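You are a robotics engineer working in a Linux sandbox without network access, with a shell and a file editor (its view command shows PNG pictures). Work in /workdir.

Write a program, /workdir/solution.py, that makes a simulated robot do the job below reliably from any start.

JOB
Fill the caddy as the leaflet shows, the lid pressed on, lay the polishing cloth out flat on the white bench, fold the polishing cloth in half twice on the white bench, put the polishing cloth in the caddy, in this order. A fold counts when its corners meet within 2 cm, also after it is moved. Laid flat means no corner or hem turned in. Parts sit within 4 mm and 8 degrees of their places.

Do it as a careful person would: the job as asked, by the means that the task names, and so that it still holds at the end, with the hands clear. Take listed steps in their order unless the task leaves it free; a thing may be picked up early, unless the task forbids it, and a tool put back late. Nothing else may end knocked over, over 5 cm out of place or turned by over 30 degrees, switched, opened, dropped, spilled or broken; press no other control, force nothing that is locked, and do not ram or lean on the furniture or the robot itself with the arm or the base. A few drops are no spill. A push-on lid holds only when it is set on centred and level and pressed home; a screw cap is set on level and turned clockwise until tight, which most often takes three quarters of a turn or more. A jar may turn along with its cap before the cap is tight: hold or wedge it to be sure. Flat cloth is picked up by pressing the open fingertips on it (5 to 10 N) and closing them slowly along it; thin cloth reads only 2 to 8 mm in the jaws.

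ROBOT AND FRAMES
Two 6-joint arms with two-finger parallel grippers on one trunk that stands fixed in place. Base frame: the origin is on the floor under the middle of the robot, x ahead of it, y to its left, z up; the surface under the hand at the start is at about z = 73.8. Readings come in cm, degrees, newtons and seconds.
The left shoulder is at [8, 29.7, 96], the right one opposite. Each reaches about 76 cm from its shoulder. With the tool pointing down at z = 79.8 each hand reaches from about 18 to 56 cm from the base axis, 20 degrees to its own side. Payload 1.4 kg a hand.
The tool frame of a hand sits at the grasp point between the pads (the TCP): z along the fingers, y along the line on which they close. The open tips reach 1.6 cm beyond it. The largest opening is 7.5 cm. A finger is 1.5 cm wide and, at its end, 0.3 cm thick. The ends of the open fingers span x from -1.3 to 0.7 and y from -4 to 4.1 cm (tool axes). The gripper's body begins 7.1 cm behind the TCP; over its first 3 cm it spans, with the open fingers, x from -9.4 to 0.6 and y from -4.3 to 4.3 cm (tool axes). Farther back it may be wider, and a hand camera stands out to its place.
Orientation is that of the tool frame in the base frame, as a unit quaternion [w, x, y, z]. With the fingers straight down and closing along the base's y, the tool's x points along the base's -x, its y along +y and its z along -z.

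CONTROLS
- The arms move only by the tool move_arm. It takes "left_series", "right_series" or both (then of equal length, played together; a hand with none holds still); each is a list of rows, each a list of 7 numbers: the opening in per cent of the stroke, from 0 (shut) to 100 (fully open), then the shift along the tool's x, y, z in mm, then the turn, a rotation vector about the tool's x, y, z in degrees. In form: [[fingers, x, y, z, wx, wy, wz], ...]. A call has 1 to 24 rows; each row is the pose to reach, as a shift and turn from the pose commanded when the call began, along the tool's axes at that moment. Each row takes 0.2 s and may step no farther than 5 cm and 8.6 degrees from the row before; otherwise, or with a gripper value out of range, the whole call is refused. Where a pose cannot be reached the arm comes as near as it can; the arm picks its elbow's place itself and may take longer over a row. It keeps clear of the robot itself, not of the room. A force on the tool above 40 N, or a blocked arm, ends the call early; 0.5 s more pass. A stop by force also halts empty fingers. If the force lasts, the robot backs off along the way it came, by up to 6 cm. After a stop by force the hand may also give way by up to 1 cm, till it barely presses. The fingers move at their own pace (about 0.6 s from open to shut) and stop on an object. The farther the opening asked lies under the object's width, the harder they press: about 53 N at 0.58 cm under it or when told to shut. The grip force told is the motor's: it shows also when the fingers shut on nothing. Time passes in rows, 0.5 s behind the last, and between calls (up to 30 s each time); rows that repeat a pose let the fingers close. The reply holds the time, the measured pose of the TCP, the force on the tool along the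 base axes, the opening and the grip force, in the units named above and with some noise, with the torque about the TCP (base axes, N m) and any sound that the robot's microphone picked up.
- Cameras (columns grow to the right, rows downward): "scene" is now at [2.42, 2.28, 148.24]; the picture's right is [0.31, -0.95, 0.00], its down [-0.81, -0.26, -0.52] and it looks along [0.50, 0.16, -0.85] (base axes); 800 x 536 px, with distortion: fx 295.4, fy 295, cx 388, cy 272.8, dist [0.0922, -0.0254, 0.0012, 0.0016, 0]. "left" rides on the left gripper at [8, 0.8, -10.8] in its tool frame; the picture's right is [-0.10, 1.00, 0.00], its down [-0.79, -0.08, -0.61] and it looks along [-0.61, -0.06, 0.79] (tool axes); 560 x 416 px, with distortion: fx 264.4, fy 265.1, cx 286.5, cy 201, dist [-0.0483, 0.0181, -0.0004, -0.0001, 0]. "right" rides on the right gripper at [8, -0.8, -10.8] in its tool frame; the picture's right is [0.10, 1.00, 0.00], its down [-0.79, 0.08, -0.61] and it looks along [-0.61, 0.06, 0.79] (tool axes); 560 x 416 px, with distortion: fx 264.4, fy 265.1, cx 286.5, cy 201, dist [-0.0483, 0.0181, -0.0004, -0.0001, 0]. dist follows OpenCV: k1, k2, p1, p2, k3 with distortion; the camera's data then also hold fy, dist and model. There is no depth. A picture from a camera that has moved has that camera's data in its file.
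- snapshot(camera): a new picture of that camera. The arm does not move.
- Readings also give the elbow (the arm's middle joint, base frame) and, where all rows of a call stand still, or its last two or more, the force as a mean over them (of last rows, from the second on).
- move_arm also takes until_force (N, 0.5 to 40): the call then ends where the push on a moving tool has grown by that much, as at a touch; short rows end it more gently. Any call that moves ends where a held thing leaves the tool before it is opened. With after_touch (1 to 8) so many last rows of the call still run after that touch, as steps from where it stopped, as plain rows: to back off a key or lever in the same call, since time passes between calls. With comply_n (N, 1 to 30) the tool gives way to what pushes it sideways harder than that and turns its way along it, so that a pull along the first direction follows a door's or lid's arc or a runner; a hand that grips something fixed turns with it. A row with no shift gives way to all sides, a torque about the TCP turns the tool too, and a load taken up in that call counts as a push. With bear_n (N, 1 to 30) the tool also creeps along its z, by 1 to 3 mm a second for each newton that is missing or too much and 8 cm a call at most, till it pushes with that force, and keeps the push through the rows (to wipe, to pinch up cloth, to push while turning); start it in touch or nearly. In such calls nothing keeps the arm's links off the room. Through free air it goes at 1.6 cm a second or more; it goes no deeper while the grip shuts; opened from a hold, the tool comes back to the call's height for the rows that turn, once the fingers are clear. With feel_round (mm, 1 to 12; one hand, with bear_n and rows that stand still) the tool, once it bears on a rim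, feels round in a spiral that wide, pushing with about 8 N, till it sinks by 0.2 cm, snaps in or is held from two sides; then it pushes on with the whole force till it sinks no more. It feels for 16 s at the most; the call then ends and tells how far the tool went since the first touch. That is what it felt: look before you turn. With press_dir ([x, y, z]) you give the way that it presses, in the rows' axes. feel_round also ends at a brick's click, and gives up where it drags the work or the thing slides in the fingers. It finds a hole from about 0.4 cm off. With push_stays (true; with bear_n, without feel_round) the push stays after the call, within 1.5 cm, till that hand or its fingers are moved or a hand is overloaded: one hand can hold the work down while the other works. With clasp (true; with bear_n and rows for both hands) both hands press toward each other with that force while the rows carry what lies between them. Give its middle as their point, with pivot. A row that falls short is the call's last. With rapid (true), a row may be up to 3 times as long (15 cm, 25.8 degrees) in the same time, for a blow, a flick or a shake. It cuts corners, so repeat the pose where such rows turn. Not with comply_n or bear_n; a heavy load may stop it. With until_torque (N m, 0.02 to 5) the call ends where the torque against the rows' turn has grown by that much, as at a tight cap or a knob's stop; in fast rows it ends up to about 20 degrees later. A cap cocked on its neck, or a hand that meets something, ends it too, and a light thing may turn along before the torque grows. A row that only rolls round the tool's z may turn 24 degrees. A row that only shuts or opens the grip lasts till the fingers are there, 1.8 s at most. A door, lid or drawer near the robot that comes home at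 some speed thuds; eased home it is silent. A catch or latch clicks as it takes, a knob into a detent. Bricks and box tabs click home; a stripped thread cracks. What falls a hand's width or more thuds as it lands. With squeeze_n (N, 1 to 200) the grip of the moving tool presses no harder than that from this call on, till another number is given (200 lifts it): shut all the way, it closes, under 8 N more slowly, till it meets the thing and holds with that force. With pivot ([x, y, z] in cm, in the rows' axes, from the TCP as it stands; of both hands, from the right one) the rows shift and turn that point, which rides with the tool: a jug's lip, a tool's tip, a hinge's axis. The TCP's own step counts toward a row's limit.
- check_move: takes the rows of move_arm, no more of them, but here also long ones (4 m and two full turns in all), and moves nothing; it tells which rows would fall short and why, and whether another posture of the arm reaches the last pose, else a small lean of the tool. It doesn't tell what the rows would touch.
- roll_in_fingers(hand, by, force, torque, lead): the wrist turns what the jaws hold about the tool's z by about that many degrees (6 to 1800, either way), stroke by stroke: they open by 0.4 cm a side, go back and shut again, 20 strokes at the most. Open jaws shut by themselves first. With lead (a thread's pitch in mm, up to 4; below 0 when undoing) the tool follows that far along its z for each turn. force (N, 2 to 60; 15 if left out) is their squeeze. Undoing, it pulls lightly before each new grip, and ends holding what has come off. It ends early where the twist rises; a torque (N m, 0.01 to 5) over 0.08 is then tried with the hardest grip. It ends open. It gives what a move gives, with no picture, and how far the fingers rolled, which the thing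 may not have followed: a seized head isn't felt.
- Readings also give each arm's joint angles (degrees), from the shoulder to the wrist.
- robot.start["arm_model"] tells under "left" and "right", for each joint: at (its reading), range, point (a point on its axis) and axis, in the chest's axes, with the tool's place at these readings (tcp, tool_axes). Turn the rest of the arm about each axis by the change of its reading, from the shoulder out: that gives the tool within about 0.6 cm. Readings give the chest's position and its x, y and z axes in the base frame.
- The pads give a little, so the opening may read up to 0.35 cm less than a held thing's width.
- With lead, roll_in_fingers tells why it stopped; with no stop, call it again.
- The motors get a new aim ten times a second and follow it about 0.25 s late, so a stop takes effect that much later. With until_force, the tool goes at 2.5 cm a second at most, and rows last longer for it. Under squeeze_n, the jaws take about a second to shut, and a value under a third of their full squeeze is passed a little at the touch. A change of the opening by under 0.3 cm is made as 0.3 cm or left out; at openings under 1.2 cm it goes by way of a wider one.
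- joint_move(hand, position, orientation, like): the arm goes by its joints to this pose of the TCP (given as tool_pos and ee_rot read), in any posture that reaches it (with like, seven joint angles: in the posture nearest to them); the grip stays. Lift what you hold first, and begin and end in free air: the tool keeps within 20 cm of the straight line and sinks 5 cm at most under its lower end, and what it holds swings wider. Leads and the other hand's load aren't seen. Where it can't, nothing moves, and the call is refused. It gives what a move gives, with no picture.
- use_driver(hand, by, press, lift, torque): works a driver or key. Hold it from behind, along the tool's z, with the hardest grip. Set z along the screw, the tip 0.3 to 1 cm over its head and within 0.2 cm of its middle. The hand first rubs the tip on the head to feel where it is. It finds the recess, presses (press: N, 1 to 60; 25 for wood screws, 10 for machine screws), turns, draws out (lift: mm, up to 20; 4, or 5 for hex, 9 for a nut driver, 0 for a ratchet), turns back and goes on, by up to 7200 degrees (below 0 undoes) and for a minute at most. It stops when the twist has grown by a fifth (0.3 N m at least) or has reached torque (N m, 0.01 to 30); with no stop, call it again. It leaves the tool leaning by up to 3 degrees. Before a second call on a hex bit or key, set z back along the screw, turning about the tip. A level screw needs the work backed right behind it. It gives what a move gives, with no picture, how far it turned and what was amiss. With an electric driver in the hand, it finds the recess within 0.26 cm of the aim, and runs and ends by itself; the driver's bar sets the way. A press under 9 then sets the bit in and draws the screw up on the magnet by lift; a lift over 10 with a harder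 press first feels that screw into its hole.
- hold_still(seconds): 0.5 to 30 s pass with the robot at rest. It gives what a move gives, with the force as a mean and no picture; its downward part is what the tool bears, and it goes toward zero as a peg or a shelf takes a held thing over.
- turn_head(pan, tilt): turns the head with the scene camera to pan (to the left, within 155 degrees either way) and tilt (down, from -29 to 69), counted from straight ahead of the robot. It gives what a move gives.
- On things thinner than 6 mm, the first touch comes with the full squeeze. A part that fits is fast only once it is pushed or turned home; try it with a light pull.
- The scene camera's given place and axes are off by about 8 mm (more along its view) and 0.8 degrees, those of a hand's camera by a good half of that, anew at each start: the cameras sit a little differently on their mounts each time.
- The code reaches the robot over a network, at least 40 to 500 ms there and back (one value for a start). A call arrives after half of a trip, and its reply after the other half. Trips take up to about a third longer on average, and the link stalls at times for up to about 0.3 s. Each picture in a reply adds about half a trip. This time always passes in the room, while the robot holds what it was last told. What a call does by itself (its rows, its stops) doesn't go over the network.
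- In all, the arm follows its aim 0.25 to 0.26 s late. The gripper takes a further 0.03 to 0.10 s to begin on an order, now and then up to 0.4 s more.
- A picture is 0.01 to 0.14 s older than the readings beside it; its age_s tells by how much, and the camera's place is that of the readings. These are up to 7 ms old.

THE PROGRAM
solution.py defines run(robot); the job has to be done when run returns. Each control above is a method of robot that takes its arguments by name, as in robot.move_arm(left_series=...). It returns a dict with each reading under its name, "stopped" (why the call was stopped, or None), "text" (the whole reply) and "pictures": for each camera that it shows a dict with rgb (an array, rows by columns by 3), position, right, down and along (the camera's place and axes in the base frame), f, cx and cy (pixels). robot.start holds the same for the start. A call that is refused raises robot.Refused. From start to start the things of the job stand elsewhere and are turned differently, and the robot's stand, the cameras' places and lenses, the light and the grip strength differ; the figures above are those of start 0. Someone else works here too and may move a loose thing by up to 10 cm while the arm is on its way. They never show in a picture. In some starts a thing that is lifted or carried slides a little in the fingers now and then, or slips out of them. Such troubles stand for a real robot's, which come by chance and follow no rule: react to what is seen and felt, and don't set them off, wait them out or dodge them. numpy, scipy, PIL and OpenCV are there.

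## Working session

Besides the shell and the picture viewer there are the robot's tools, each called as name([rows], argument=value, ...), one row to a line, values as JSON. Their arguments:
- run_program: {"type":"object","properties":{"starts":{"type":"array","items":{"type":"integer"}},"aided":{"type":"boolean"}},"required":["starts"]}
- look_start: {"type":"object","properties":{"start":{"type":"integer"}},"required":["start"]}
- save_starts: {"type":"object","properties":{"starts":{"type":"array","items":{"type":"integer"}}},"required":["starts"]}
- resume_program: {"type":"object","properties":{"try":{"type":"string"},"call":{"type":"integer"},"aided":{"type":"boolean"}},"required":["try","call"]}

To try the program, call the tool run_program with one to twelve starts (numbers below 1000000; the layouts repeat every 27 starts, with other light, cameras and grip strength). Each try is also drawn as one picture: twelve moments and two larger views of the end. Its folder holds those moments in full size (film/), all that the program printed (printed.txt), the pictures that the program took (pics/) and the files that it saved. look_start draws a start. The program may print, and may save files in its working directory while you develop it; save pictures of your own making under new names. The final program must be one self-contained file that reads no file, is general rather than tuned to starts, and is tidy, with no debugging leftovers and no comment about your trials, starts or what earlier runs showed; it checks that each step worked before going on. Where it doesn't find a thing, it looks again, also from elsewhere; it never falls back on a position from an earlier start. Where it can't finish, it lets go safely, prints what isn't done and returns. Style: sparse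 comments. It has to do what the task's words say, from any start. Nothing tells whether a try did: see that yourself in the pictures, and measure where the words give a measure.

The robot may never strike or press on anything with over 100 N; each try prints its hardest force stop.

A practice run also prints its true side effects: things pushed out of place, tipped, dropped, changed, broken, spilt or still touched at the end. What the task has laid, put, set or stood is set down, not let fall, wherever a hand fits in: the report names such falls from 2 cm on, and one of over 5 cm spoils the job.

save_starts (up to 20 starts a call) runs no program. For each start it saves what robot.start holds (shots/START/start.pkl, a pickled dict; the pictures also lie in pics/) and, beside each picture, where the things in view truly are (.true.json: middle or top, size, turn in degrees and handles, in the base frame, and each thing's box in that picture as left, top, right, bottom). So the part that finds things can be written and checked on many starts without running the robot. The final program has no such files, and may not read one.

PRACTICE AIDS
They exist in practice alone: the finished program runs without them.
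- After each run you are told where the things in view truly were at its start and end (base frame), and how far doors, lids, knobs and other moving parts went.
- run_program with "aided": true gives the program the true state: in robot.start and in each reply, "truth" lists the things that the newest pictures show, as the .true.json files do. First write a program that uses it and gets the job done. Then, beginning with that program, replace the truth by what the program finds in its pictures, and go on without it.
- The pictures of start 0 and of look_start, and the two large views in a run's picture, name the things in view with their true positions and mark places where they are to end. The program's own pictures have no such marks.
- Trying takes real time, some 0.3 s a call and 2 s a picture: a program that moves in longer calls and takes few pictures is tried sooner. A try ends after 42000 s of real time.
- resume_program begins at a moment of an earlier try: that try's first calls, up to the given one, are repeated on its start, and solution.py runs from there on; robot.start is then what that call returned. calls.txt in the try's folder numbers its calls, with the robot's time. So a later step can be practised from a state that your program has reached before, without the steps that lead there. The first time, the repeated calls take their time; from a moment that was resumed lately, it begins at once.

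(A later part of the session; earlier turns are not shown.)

View /workdir/v/a.png

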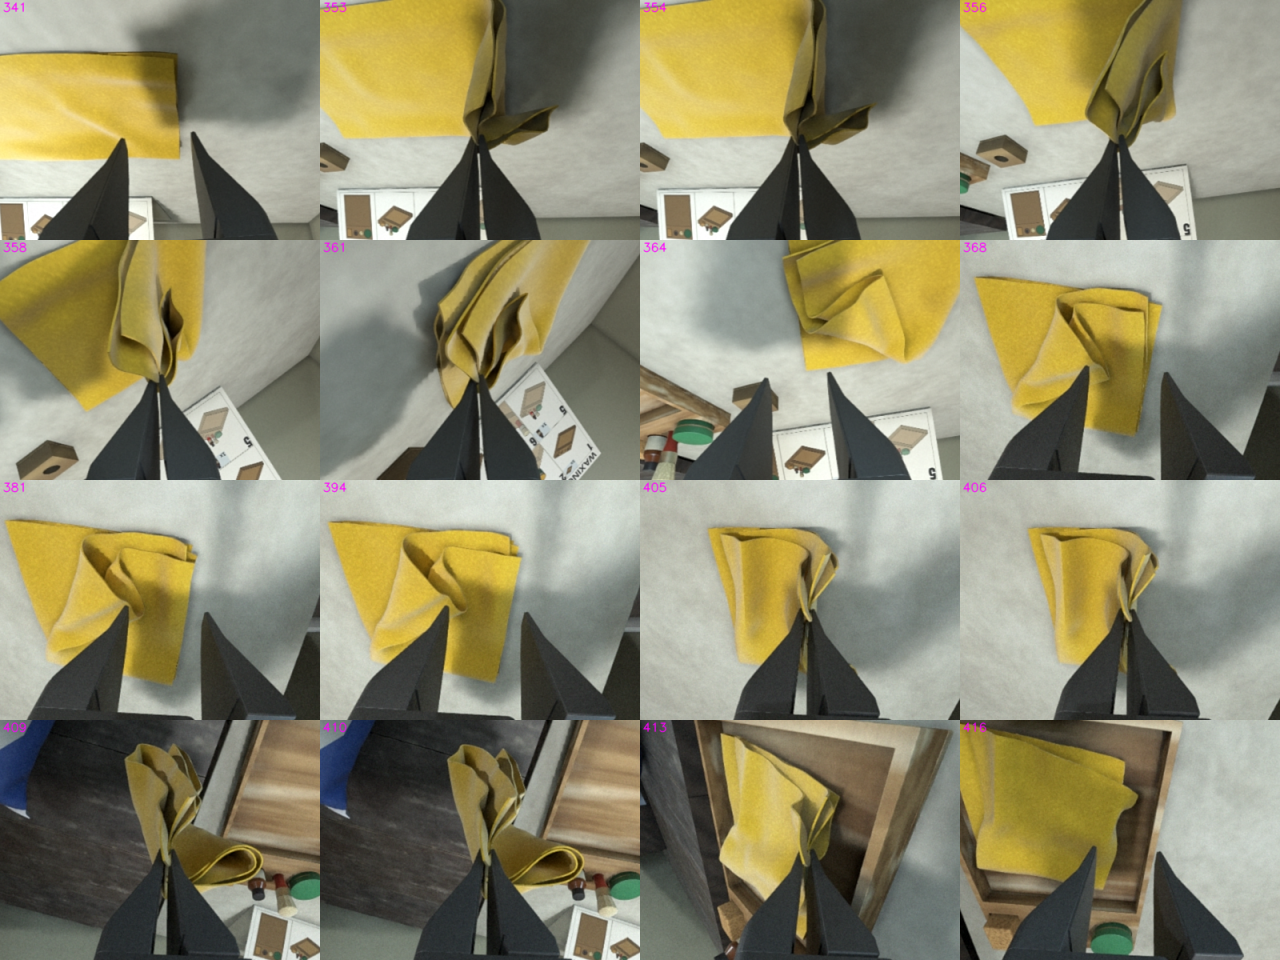

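```bash
cd /workdir/dev; wc -l *.py | tail -60; ls ../runs | tail -30
```

```text
    55 e9.py
     4 ed.py
   175 find.py
    14 ft.py
    11 gs.py
    21 h1.py
    20 h2.py
    13 h3.py
   174 hands.py
    14 hz.py
    26 job.py
    20 k0.py
   161 kin.py
    35 lib.py
    19 mkstate.py
     2 opt.py
   176 outline.py
    13 p1.py
   482 parts.py
    14 pz.py
     5 r0.py
   254 rig.py
    16 sh.py
   256 shapes.py
    12 state.py
    48 t1.py
    33 t10.py
    23 t11.py
    20 t12.py
    22 t13.py
    14 t14.py
    19 t15.py
    18 t16.py
    37 t17.py
    30 t18.py
    14 t19.py
    28 t2.py
    23 t20.py
    23 t21.py
    22 t22.py
    21 t3.py
    27 t4.py
    16 t5.py
    28 t6.py
    11 t7.py
    25 t8.py
    17 t9.py
     7 truth.py
    15 util.py
    64 view.py
   182 world.py
   145 x0.py
    20 x1.py
    17 x2.py
    22 x3.py
    21 x4.py
    23 x5.py
    18 x6.py
     9 zo.py
  5133 total
063_start42
064_start42
065_start42
066_start0
066_start1
066_start10
066_start17
066_start18
066_start2
066_start23
066_start26
066_start3
066_start4
066_start5
066_start8
067_start26
068_start26
069_start8
070_start53
070_start54
070_start55
070_start56
070_start57
070_start58
070_start59
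070_start62
070_start63
070_start71
070_start72
070_start77
```

```bash
cd /workdir/dev; cat cloth.py
```

```text
# ---------------------------------------------------------------- laying out and folding

HANG = {1: 46.0, 2: 37.0}
Grip = namedtuple("Grip", "aside bite bank force half lift thick short low")
TIP = Grip(aside=1.0, bite=2.9, bank=0, force=5, half=1.1, lift=0.6, thick=9, short=1.5, low=1.4)
SINGLE = Grip(aside=3.0, bite=3.2, bank=4, force=6.5, half=1.5, lift=0.5, thick=0.55, short=1.5, low=1.9)
DOUBLE = Grip(aside=5.0, bite=3.3, bank=6, force=7, half=1.8, lift=0.9, thick=0.7, short=1.6, low=2.2)
FOURFOLD = Grip(aside=4.0, bite=3.9, bank=8, force=8, half=1.9, lift=1.0, thick=1.0, short=1.8, low=2.0)
RIDGE = Grip(aside=2.0, bite=5.9, bank=0, force=7, half=2.0, lift=0.5, thick=9, short=0, low=1.5)
MARGIN = 1.1
FOLDED = CLOTH_SIDE / 2
DOUBLING = ((-18, 14), (2, RIDGE.low), (4, RIDGE.low))
ARC = ((16, 8, 0), (10.5, 7.7, 0), (5.5, 5, 0.6), (1.8, 1.7, 1), (0, 0, 1))
OVER_RIM = ((24, 20, 0), (22, 15, 0), (12, 10.5, 0.3)) + ARC[2:]


def inward_turn(corners):
    """On which side of two held corners the cloth lay, seen from behind the hands: ahead (0) or behind (180)."""
    return 0 if left_of(corners["left"].along) @ corners["left"].inward > 0 else 180


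class Folder(Pincher):
    def __init__(self, robot):
        super().__init__(robot)
        self.stance, self.released, self.sides, self.stale = {}, [], [], 0
        self.creased = np.zeros(3)

    # Seeing

    def see_cloth(self):
        """The cloth's outline on the bench, from the head."""
        zone = self.bench @ pose(p=[-12, 0, 0.1])
        self.park(watch=plane_grid(zone @ pose(p=[0, 16, 0]), (22, 30), 4).reshape(-1, 3))
        pan, tilt = self.state["head pan, tilt"]
        for turn in (0, 15, -15):
            if turn:
                self.read(self.robot.turn_head(pan=pan + turn, tilt=tilt))
            view = self.look()
            for name in ("caddy", "stand"):
                if name not in self.world.on or self.observe(view, name, 0.6) < 0.35:
                    self.track(view, name)
            bare = ~view.hull(apply(inv(view.T) @ self.world.place("caddy"), SHAPES["caddy"].corners), 2)
            outline = Outline(view, zone, (27, 49), bare)
            if outline.area > 30:
                self.heap, self.site = heap_points(view, self.bench, bare), self.find_site()
                dbg("cloth", self, outline, self.sides)
                return outline
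        raise Trouble("the cloth wasn't found")

    def close_look(self, hand, point):
        view = self.look(hand)
        for name in ("caddy", "stand"):
            if name in self.world.on and self.in_sight(view, name) > 0.7:
                self.observe(view, name, 0.65)
        outline = Outline(view, pose(self.bench[:3, :3], self.grounded(point) + UP * 0.15), (20, 20), ~self.cover(view, "bench"))
        dbg("close", self, view, outline)
        return outline

    def grounded(self, point):
        return np.r_[point[:2], self.world.level]

    def crowding(self, points):
        """How badly cloth at these points would lie."""
        inside = apply(inv(self.bench), points)[:, 0].min() + BENCH_HALF[0]
        return (max(0, 4.5 - self.distance(points + UP, ["cloth"]).min()) / 1.5) ** 2 + max(0, 2.5 - inside) ** 2

    def find_site(self):
        """Where to lay the cloth so that each hand reaches two corners; x is the way from the robot."""
        def cost(T):
            total = self.crowding(apply(T, square)) + (heading(T[:3, 0]) / 70) ** 2
            for hand in HANDS:
                corners = apply(T, np.array([[-1, SIDE[hand], 0], [1, SIDE[hand], 0]]) * 13.5)
                far = norm((corners - arm_root(hand)) * LEVEL)
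                wall = BENCH_HALF[1] - apply(inv(self.bench), corners)[:, 1]
                total += (np.maximum([(far - 50) / 9, (far - 66) / 1.5, (28 - far) / 4, (16 - wall) / 5], 0) ** 2).sum()
            return total

        square = plane_grid(pose(), [CLOTH_SIDE / 2] * 2, CLOTH_SIDE / 10).reshape(-1, 3)
        spots = plane_grid(pose(p=[-13, 19, 0]), (6, 12), 1.5).reshape(-1, 3)
        return min((self.bench @ pose(rot_z(turn), spot) for spot in spots for turn in range(-30, 111, 10)), key=cost)

    # Laying out

    def take(self, hand, stance, find, inward, grip):
        """Pinches the cloth where a close look shows it to be. Gives the stance used."""
        self.hover(hand, stance, grip.bite + MARGIN)
        deeper = 0.0
        for _ in range(3):
            found = find(self.close_look(hand, stance[:3]))
            if found is None:
                raise Slip("the cloth wasn't where it had been seen")
            self.pinch(hand, moved(found, inward * deeper), inward, grip)
            if not self.has_cloth(hand):
                grip = grip._replace(force=grip.force + 2, half=0.7 * grip.half, lift=0.5 * grip.lift)
                deeper += 0.6
            elif self.gap(hand) < grip.thick:
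                for either in HANDS:
                    self.sync(either)
                return found
            self.carry({hand: [moved(found, UP * 0.8)]}, 1.0)
            self.jaws(hand, grip.bite + MARGIN)
            self.carry({hand: [drawn_back(found)]})
            self.sync(hand)
        raise Slip("the cloth wasn't gripped")

    def take_tip(self, hand, stance, tip):
        def find(outline):
            point = outline.tip(tip.point, tip.inward)
            if point is not None:
                return moved(stance, (point - tip.point) * LEVEL)
            return stance if outline.share(stance[:3] + BALL)[1] > 0.3 else None

        stance = np.r_[stance[:5], SINGLE.bank * left_of(toward(stance[3])) @ tip.inward]
        self.take(hand, stance, find, tip.inward, TIP)

    def take_hem(self, hand, stance, corner, grip=SINGLE, width=None):
        def find(outline):
            found = outline.corner(corner, width)
            dbg("corner", self, outline, corner, found)
            return found and gone_along(stance, corner, found)

        return self.take(hand, stance, find, corner.inward, grip)

    def tip_stances(self, tips):
        """For pinching tips of the cloth. Two hands close across the line between them."""
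        between, stances = np.mean([tip.point for tip in tips.values()], 0), {}
        for hand, tip in tips.items():
            along = unit(between - tip.point) if len(tips) == 2 else tip.inward
            bite = tip.inward * 0.8 + along * 0.9 if tip.square > 0.3 and len(tips) == 2 else tip.inward * 1.7
            stances[hand] = stance_at(self.grounded(tip.point + bite), heading(along))
        return stances

    def hem_stance(self, corner, grip=SINGLE):
        """For pinching across a hem; banked, so that the outer finger gets under it."""
        point = self.grounded(corner.at(grip.aside, (grip.bite - MARGIN) / 2))
        return stance_at(point, heading(corner.along), bank=grip.bank * left_of(corner.along) @ corner.inward)

    def lift_ways(self, starts, middle):
        """Ways from these stances up to over the site, and down again there."""
        between = np.mean([start[:3] for start in starts.values()], 0)
        turn = wrap(heading(self.site[:3, 1]) - heading(starts["left"][:3] - between)) if len(starts) == 2 else 0.0
        stages = ((between, 0, 0), (0.5 * (between + middle), 20, 0.3),
                  (self.site[:3, 3], HANG[len(starts)], 1), (self.site[:3, 3], 1, 1))
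        return {hand: [stance_at(self.grounded(at) + UP * height + rot_z(share * turn) @ (start[:3] - between), start[3] + share * turn)
                       for at, height, share in stages] for hand, start in starts.items()}

    def hem_ways(self, outline, corners):
        """For lifting the cloth by a hem, clear of any corner that is turned in."""
        starts = {hand: self.hem_stance(corner, SINGLE._replace(aside=max(SINGLE.aside, 1.4 * outline.lack(corner) + 2.2)))
                  for hand, corner in corners.items()}
        return self.choose(self.lift_ways(starts, outline.points.mean(0)), 24, flip=0.5)

    def best_hold(self, outline, luck):
        """What to lift the cloth by: best of all a straight, smooth hem, else tips."""
        tips = [tip for tip in outline.vertices() if apply(inv(self.bench), tip.point + tip.inward * 1.9)[0] > 0.5 - BENCH_HALF[0]]
        worth, middle = {}, outline.points.mean(0)
        for tip in tips:
            before = [square for point, square in self.released if norm((point - tip.point) * LEVEL) < 7]
            tip.square = max([tip.square] + [0.6 * square for square in before])
            worth[tip] = min(tip.square, 0.6) - (0.3 + 0.4 * self.stale) * bool(before) + luck()
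        holds = [(worth[tip] - 0.6, {hand: tip}) for tip in tips for hand in HANDS]
        for a, b in itertools.permutations(tips, 2):
            span, bulge = norm(a.point - b.point) / CLOTH_SIDE, outline.bulge(a, b)
            hem = min(span, 1) * (0.5 + min(max(a.square, b.square), 0.6)) / (1 + (bulge / 1.5) ** 2)
            if span > 0.4:
                holds.append((worth[a] + worth[b] + (hem if span < 1.07 else -1.0), {"left": a, "right": b}))
        hems = outline.hems() if outline.area > 0.7 * CLOTH_SIDE ** 2 else []
        for a, b in hems:
            lacks = outline.lack(a), outline.lack(b)
            if 0.92 < norm(a.point - b.point) / CLOTH_SIDE < 1.07 and outline.stray(a, b) < 1.0 and max(lacks) < 3.6:
                value = 4.2 - outline.ruffle(a, b) / min(outline.ruffle(*ends) for ends in hems) - 0.12 * sum(lacks) + luck()
                holds += [(value, dict(zip(HANDS, ends))) for ends in ((a, b), (b, a))]
        best = (-np.inf, None, None)
        for value, hold in sorted(holds, key=lambda entry: -entry[0]):
            if value > best[0]:
                if isinstance(hold.get("left"), Corner):
                    cost, ways = self.hem_ways(outline, hold)
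                else:
                    cost, ways = self.choose(self.lift_ways(self.tip_stances(hold), middle), 80, flip=0.5)
                dbg("hold", self, value, cost, hold)
                if value - 0.25 * cost > best[0]:
                    best = (value - 0.25 * cost, hold, ways)
        if best[1] is None:
            raise Trouble("no hand reaches the cloth")
        return best[1:]

    def span(self):
        return norm(self.stance["left"][:3] - self.stance["right"][:3])

    def stretch(self):
        """Moves the hands apart till the cloth holds them back."""
        def spans():
            return self.span(), norm(self.tips("left") - self.tips("right"))

        def widen(by):
            self.carry({hand: [moved(self.stance[hand], self.site[:3, 1] * SIDE[hand] * by / 2)] for hand in HANDS})

        asked, got = spans()
        while asked - got < 1.7 and got < 41 and all(map(self.has_cloth, HANDS)):
            widen(1.6)
            asked, got = spans()
        dbg("stretch", self, asked, got)
        widen(got + 0.7 - asked)

    def plan_trail(self, turns, runs, half, grip, ending):
        """The best way to lower the hanging cloth while drawing it along, so that it trails out flat.

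        Gives the ways, which go on as the ending says, and the corner that will lie behind each hand."""
        hands = [hand for hand in HANDS if self.has_cloth(hand)]
        across, trials = self.site[:3, 1], []
        drop = HANG[len(hands)] - 10
        for turn, aside, run, drag in itertools.product(turns, (0, 3, -3, 6, -6), runs, (12, 8, 4)):
            way = rot_z(turn) @ self.site[:3, 0]
            middle = self.site[:3, 3] + way * run + across * aside
            strip = plane_grid(pose(rot_z(heading(way)), middle), half, 1)
            cost = self.crowding(strip.reshape(-1, 3)) + max(0, 2 - self.distance(strip[0] - way * drag + UP, ["cloth"]).min())
            cost += (aside / 4) ** 2 + (3 * run / np.ptp(runs)) ** 2 - 2 * abs(way @ across) - drag / 2
            trials.append((cost, way, middle - way * half[0], drag))
        best = (np.inf,)
        for cost, way, hem, drag in sorted(trials, key=lambda trial: trial[0]):
            if cost + 3 < best[0]:
                ways, corners = {}, {}
                for hand in hands:
                    out = across * SIDE[hand] * (len(hands) - 1)
                    corners[hand] = Corner(hem + out * half[1], -out, way)
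                    azimuth, tilt = self.stance[hand][3:5]
                    azimuth += wrap(heading(way) + 90 - azimuth, 180)
                    ways[hand] = [stance_at(corners[hand].at(grip.aside, x, drop + z), azimuth, tilt) for x, z in ((-drag, 2), (4, -2.7))]
                    ways[hand] += ending(corners[hand], azimuth)
                strain, ways = self.choose(ways, 24 if grip.bank else 80, pinching=False)
                best = min(best, (cost + strain, ways, corners), key=lambda plan: plan[0])
        if np.isinf(best[0]):
            raise Slip("there is no way to lay the cloth")
        dbg("lay", self, *best[:2])
        return best[1:]

    def settle(self, ways):
        """Goes to the start of the ways and lets the hanging cloth swing out."""
        self.carry({hand: way[:1] for hand, way in ways.items()}, 1.2, free=True)
        self.read(self.robot.hold_still(seconds=2.5))

    def onto(self, corner, grip, azimuth, course):
        """The way on which a held hem comes down onto a corner, with the fingers pointing ever more toward the cloth."""
        bank = BANK * np.sign(left_of(toward(azimuth)) @ corner.inward * grip.bank)
        return [stance_at(corner.at(grip.aside, grip.short + back, grip.low + z), azimuth, bank=bank * share) for back, z, share in course]

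    def lay(self, hands, turns, grip):
        def ending(corner, azimuth):
            return self.onto(Corner(corner.at(0, length), corner.along, -corner.inward), grip, azimuth, ((6, 3.5, 0.7), (0, 0, 1)))

        length = HANG[len(hands)] - 7
        width = self.span() + 2 * grip.aside if len(hands) == 2 else 12.0
        ways, corners = self.plan_trail(turns, range(-6, 9, 3), (length / 2, width / 2), grip, ending)
        self.settle(ways)
        self.carry({hand: way[1:] for hand, way in ways.items()})
        self.creased = corners[hands[0]].inward
        self.let_go(hands, self.creased)
        return {hand: way[-1, :3] for hand, way in ways.items()}

    def spread(self, outline, luck, turn_over):
        """Lifts the cloth by one or two tips and lays it down again, more open than before."""
        hold, ways = self.best_hold(outline, luck)
        by_hem = isinstance(hold.get("left"), Corner)
        squares = {hand: 0.6 if by_hem else tip.square for hand, tip in hold.items()}
        self.released = [(tip.point, 0.0) for tip in hold.values()]
        for hand in sorted(hold, key=lambda hand: -squares[hand]):
            (self.take_hem if by_hem else self.take_tip)(hand, ways[hand][0], hold[hand])
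        self.carry({hand: way[1:3] for hand, way in ways.items()})
        if len(hold) == 2:
            self.stretch()
        hands = [hand for hand in hold if self.has_cloth(hand)]
        if not hands:
            raise Slip("the cloth has slipped")
        self.park([hand for hand in hold if hand not in hands])
        if len(hands) == 2 and by_hem:
            ends = self.lay(hands, [inward_turn(hold) + 180 * (not turn_over)], SINGLE)
        else:
            ends = self.lay(hands, range(0, 360, 180 if len(hands) == 2 else 30), TIP)
        self.released = [(ends[hand], squares[hand]) for hand in hands]

    def skim(self, hand, stance, outward):
        """Opens the jaws on the cloth: one finger pins it, while the other skims outward over it."""
        self.touch(hand, stance, 6)
        self.play({hand: [(self.pushing(hand, self.reach(hand, moved(self.stance[hand], outward * 0.6 * gap))[0], -UP * 6), gap)
                          for gap in np.linspace(self.grip[hand], STROKE, 12)[1:]]})
        self.stance[hand] = moved(stance, outward * 0.6 * STROKE)
        self.carry({hand: [moved(self.stance[hand], UP * 4), drawn_back(stance)]})

    def smooth(self, corner):
        """Looks closely at a corner and strokes it open if need be. Gives whether it lies open."""
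        start = stance_at(self.grounded(corner.point + corner.diagonal * 5), heading(corner.diagonal) + 90)
        cost, ways = min((self.choose({hand: [start]}, 28, flip=0.5) for hand in HANDS), key=lambda plan: plan[0])
        dbg("lay", self, cost, ways)
        if not ways:
            return None
        (hand, (start,)), = ways.items()
        start[5] = -3 * np.sign(left_of(toward(start[3])) @ corner.diagonal)
        self.make_way(hand, [start])
        self.hover(hand, start, 0.5)
        for stroked in (False, True):
            outline = self.close_look(hand, corner.point)
            found = outline.corner(corner)
            dbg("corner", self, outline, corner, found); dbg("lack", self, found and float(outline.lack(found)))
            if not found:
                return None
            if stroked or outline.lack(found) < 0.9:
                return outline.lack(found) < 1.35
            start[:3] = self.grounded(found.point + found.diagonal * np.clip(2 * outline.lack(found) + 1.5, 4.5, STROKE))
            self.skim(hand, start, np.sign(start[5]) * left_of(toward(start[3])))
            self.jaws(hand, 0.5)

    def corners_open(self, outline):
        seen = [(self.smooth(corner), outline.lack(corner) < 1.2) for corner, _ in outline.hems()]
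        return all(afar if close is None else close for close, afar in seen)

    # Folding

    def page_turn(self, ends):
        """The best way for one hand to turn an end of the doubled cloth onto the other; these are the loose corners."""
        best = (np.inf,)
        for hand, (corner, mate) in itertools.product(HANDS, (ends, ends[::-1])):
            start = self.hem_stance(corner, DOUBLE)
            way = [start, moved(start, corner.inward * 8 + UP * 8)] + self.onto(mate, DOUBLE, start[3], ARC)
            remote = (max(0, norm((mate.point - arm_root("right")) * LEVEL) - 50) / 8) ** 2
            if remote < best[0] and max(norm((stance[:3] - arm_root(hand)) * LEVEL) for stance in way) < 70:
                cost, ways = self.choose({hand: way}, 16, flip=0.5)
                best = min(best, (cost + remote, ways, hand, corner, mate), key=lambda plan: plan[0])
        return best

    def plan_doubling(self, outline):
        """Ways from the ends of a middle line, up, and trailing out to where the next fold can be made."""
        def ways(sides, end=None):
            across = unit(sides["left"][0].point - sides["right"][1].point)
            ways = {}
            for hand, (a, b) in sides.items():
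                start = stance_at(self.grounded((a.point + b.point) / 2 + a.inward * RIDGE.aside), heading(-across * SIDE[hand]))
                ways[hand] = [start, moved(start, UP * 16)]
                for x, z in DOUBLING if end else ():
                    point = apply(end[0], [x * end[1], SIDE[hand] * (CLOTH_SIDE / 2 - RIDGE.aside), z])
                    ways[hand].append(stance_at(point, start[3] + wrap(heading(end[0][:3, 1]) - heading(across))))
            return ways

        trials, hems = [], outline.hems()
        for k in range(4):
            sides, ahead = {"left": hems[k], "right": hems[k - 2]}, left_of(hems[k][0].inward)
            least = self.choose(ways(sides), 10, flip=0.5)[0] if ahead @ self.site[:3, 0] > -0.3 else np.inf
            for turn, run, aside, sense in itertools.product(range(-40, 41, 20), range(-9, 10, 3), range(-6, 7, 3), (1, -1)) if least < 20 else ():
                end = self.site @ pose(rot_z(turn), [run, aside, 0])
                strip = plane_grid(end, (CLOTH_SIDE / 4, CLOTH_SIDE / 2), CLOTH_SIDE / 12).reshape(-1, 3)
                cost = self.crowding(strip) + max(0, 2 - self.distance(strip - end[:3, 0] * sense * 10 + UP, ["cloth"]).min()) * 2
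                cost += (turn / 40) ** 2 + (run / 9) ** 2 + (aside / 6) ** 2 + 1.5 * (1 - sense * ahead @ self.creased)
                trials.append((cost, least, sides, (end, sense)))
        best = (np.inf,)
        for cost, least, sides, (end, sense) in sorted(trials, key=lambda trial: trial[0] + trial[1])[:120]:
            if cost + least + 2 < best[0]:
                x, y = end[:3, 0] * sense, end[:3, 1]
                cost += self.page_turn([Corner(end[:3, 3] - (x / 2 + s * y) * CLOTH_SIDE / 2, x, s * y) for s in (1, -1)])[0]
                if cost + least < best[0]:
                    strain, found = self.choose(ways(sides, (end, sense)), 10, flip=0.5)
                    best = min(best, (cost + strain, found, sides, x), key=lambda plan: plan[0])
        if np.isinf(best[0]):
            raise Blocked("the cloth lies badly for folding")
        dbg("lay", self, *best[:2])
        dbg("sense", self, best[3] @ self.creased, best[3] @ self.site[:3, 0])
        return best[1:]

    def take_ridge(self, starts, sides):
        """Pinches the cloth up along its middle line, at both ends. Gives the stances used."""
        for hand, (a, b) in sides.items():
            self.hover(hand, moved(starts[hand], UP * 8 - toward(starts[hand][3]) * 3), RIDGE.bite + MARGIN)
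            outline = self.close_look(hand, starts[hand][:3])
            found = [outline.corner(end) for end in (a, b)]
            dbg("corner", self, outline, a, found[0]); dbg("corner", self, outline, b, found[1])
            if not all(found):
                raise Slip("the cloth wasn't where it had been seen")
            starts[hand] = moved(starts[hand], (found[0].point + found[1].point - a.point - b.point) * LEVEL / 2)
        for hand in HANDS:
            self.touch(hand, starts[hand], RIDGE.force)
        self.play({hand: [(self.order[hand], gap) for gap in np.linspace(self.grip[hand], RIDGE.half, 10)[1:]] for hand in HANDS}, squeeze_n=12)
        dbg("tell", self, "half", starts["left"][3], HANDS)
        self.carry({hand: [moved(starts[hand], UP * RIDGE.lift)] for hand in HANDS}, 1.0)
        self.play({hand: [(self.order[hand], 0.0)] * 2 for hand in HANDS}, squeeze_n=7)
        self.carry({hand: [moved(starts[hand], UP * 3)] for hand in HANDS})
        for hand in HANDS:
            self.sync(hand)
        if not all(map(self.has_cloth, HANDS)):
            raise Slip("the cloth wasn't gripped")
        return starts

    def first_fold(self, outline):
        """Lifts the cloth by its middle line and trails it out doubled. Gives the side on which the hems meet."""
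        ways, sides, ahead = self.plan_doubling(outline)
        starts = self.take_ridge({hand: way[0] for hand, way in ways.items()}, sides)
        between = ways["left"][-1, :3] - ways["right"][-1, :3]
        for hand, way in ways.items():
            way[1] += starts[hand] - way[0]
            way[2:, :3] += SIDE[hand] * (unit(between) * self.span() - between) / 2
        self.carry({hand: way[1:2] for hand, way in ways.items()})
        self.settle({hand: way[2:] for hand, way in ways.items()})
        dbg("tell", self, "hang", heading(ahead), HANDS[:1])
        self.carry({hand: way[3:] for hand, way in ways.items()}, 1.5)
        dbg("tell", self, "down", heading(ahead), HANDS)
        self.play({hand: [(self.order[hand], 3.0)] * 2 for hand in HANDS})
        self.carry({hand: [moved(way[-1], ahead * x + UP * z) for x, z in ((2, 2), (-3, 9))] for hand, way in ways.items()})
        dbg("tell", self, "free", heading(ahead), HANDS)
        return -ahead

    def take_layers(self, hand, way, corner, grip):
        """Lifts a hem of the folded cloth and sees that no layer stays behind."""
        self.make_way(hand, way)
        start = self.take_hem(hand, way[0], corner, grip, FOLDED)
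        corner = Corner(corner.point + start[:3] - way[0, :3], corner.along, corner.inward)
        self.carry({hand: [way[1] + start - way[0]]}, 1.5, free=True)
        dbg("down", self, {hand: corner})
        stayed = self.close_look(hand, corner.point).share(np.array([corner.at(a, b) for a in range(9) for b in (0.5, 1.5, 2.5)]))
        dbg("stayed", self, float(stayed[1]))
        if stayed[1] > 0.2 or not self.has_cloth(hand):
            self.carry({hand: [moved(start, UP * 1.5)]}, 1.5)
            self.let_go([hand], -corner.inward)
            raise Slip("a layer of the cloth stayed behind")

    def second_fold(self, outline, side):
        """Turns one end of the doubled cloth over onto the other. Gives the side on which they meet."""
        best = self.page_turn([end.turned() for end in outline.hem(side)])
        if np.isinf(best[0]):
            raise Blocked("the cloth lies badly for folding")
        dbg("lay", self, *best[:2])
        _, ways, hand, corner, mate = best
        way = ways[hand]
        self.take_layers(hand, way, corner, DOUBLE)
        self.carry({hand: way[1:-3]}, 1.5, free=True)
        for stage in (slice(-3, -2), slice(-2, None)):
            outline = self.close_look(hand, mate.point)
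            found = outline.corner(mate, FOLDED)
            dbg("corner", self, outline, mate, found)
            if found:
                way[:], mate = [gone_along(stance, mate, found) for stance in way], found
            self.carry({hand: way[stage]}, 1.2, free=True)
        self.carry({hand: way[-1:]}, free=True)
        dbg("down", self, {hand: mate})
        self.let_go([hand], -mate.inward)
        dbg("down", self, None)
        return corner.inward

    def stow(self, outline, sides):
        """Carries the folded cloth by its loose hems and trails it over the rim into the tray."""
        def path(corner, sense):
            caddy, start = self.world.place("caddy"), self.hem_stance(corner, FOURFOLD)
            turn = wrap(heading(caddy[:3, 0] * sense) - heading(corner.inward))
            along, inward = np.array([corner.along, corner.inward]) @ rot_z(turn).T
            place = Corner(apply(caddy, TRAY_MIDDLE) - (along + inward) * CLOTH_SIDE / 4, along, inward)
            lift = [moved(start, corner.inward * ahead + UP * z) for ahead, z in ((0, 0), (6, 7), (8, 22))]
            return lift + self.onto(place, FOURFOLD, start[3] + turn, OVER_RIM)

        best = (np.inf,)
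        for hand, (side, other), sense in itertools.product(HANDS, (sides, sides[::-1]), (1, -1)):
            corner = max(outline.hem(side), key=lambda end: end.point @ other)
            cost, ways = self.choose({hand: path(corner, sense)}, 16, flip=0.5)
            best = min(best, (cost, ways, hand, corner, sense), key=lambda plan: plan[0])
        if np.isinf(best[0]):
            raise Blocked("the folded cloth can't be brought to the caddy")
        dbg("lay", self, *best[:2])
        _, ways, hand, corner, sense = best
        way = ways[hand]
        self.take_layers(hand, way, corner, FOURFOLD)
        self.carry({hand: way[2:4]}, 1.5, free=True)
        view = self.look(hand)
        if not self.see_seat(view, None) and not self.track(view, "caddy"):
            self.track(self.look(), "caddy")
        dbg("down", self, {hand: corner})
        way[:, :3] = np.array(path(corner, sense))[:, :3]
        self.carry({hand: way[3:]}, 1.2, free=True)
        dbg("down", self, None)
        self.let_go([hand], unit((way[-1] - way[-2])[:3] * LEVEL))
        dbg("down", self, None)

    def put_down(self):
        """After a mishap: lowers what the hands hold of the cloth onto the bench."""
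        hands = [hand for hand in HANDS if self.has_cloth(hand)]
        if hands:
            self.carry({hand: [np.r_[self.grounded(self.stance[hand]) + UP * 1.5, self.stance[hand][3:]]] for hand in hands})
            self.let_go(hands, np.zeros(3))

    def lay_flat(self, outline, anew):
        """Lifts and lays the cloth till it lies flat with no corner or hem turned in. Gives its outline."""
        area, dice = 0.0, np.random.default_rng(0)
        for lays in range(20):
            square = outline.flaw([]) < 1 + 0.03 * lays and (lays or not anew)
            if square:
                flat = self.corners_open(outline)
                outline = self.see_cloth()
                if flat:
                    return outline
            self.stale, area = (self.stale + 1) * (abs(outline.area - area) < 40), outline.area
            try:
                self.spread(outline, lambda: dice.normal(0, 0.03 + 0.06 * self.stale), square)
            except Slip as slip:
                dbg("slip", self, slip)
                self.put_down()
            outline = self.see_cloth()
        raise Trouble("the cloth doesn't lie flat")

    def pack_cloth(self):
        """Takes the cloth on, step by step, from whatever state it is seen in."""
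        sides, astray = self.sides, False
        for _ in range(20):
            outline = self.see_cloth()
            while sides and (astray or outline.flaw(sides) > 1):
                sides.pop()
            try:
                if not sides:
                    sides.append(self.first_fold(self.lay_flat(outline, astray)))
                elif len(sides) == 1:
                    sides.append(self.second_fold(outline, sides[0]))
                else:
                    return self.stow(outline, sides)
                astray = False
            except Slip as slip:
                dbg("slip", self, slip)
                astray = isinstance(slip, Blocked)
                self.put_down()
        raise Trouble("the cloth isn't folded")
```

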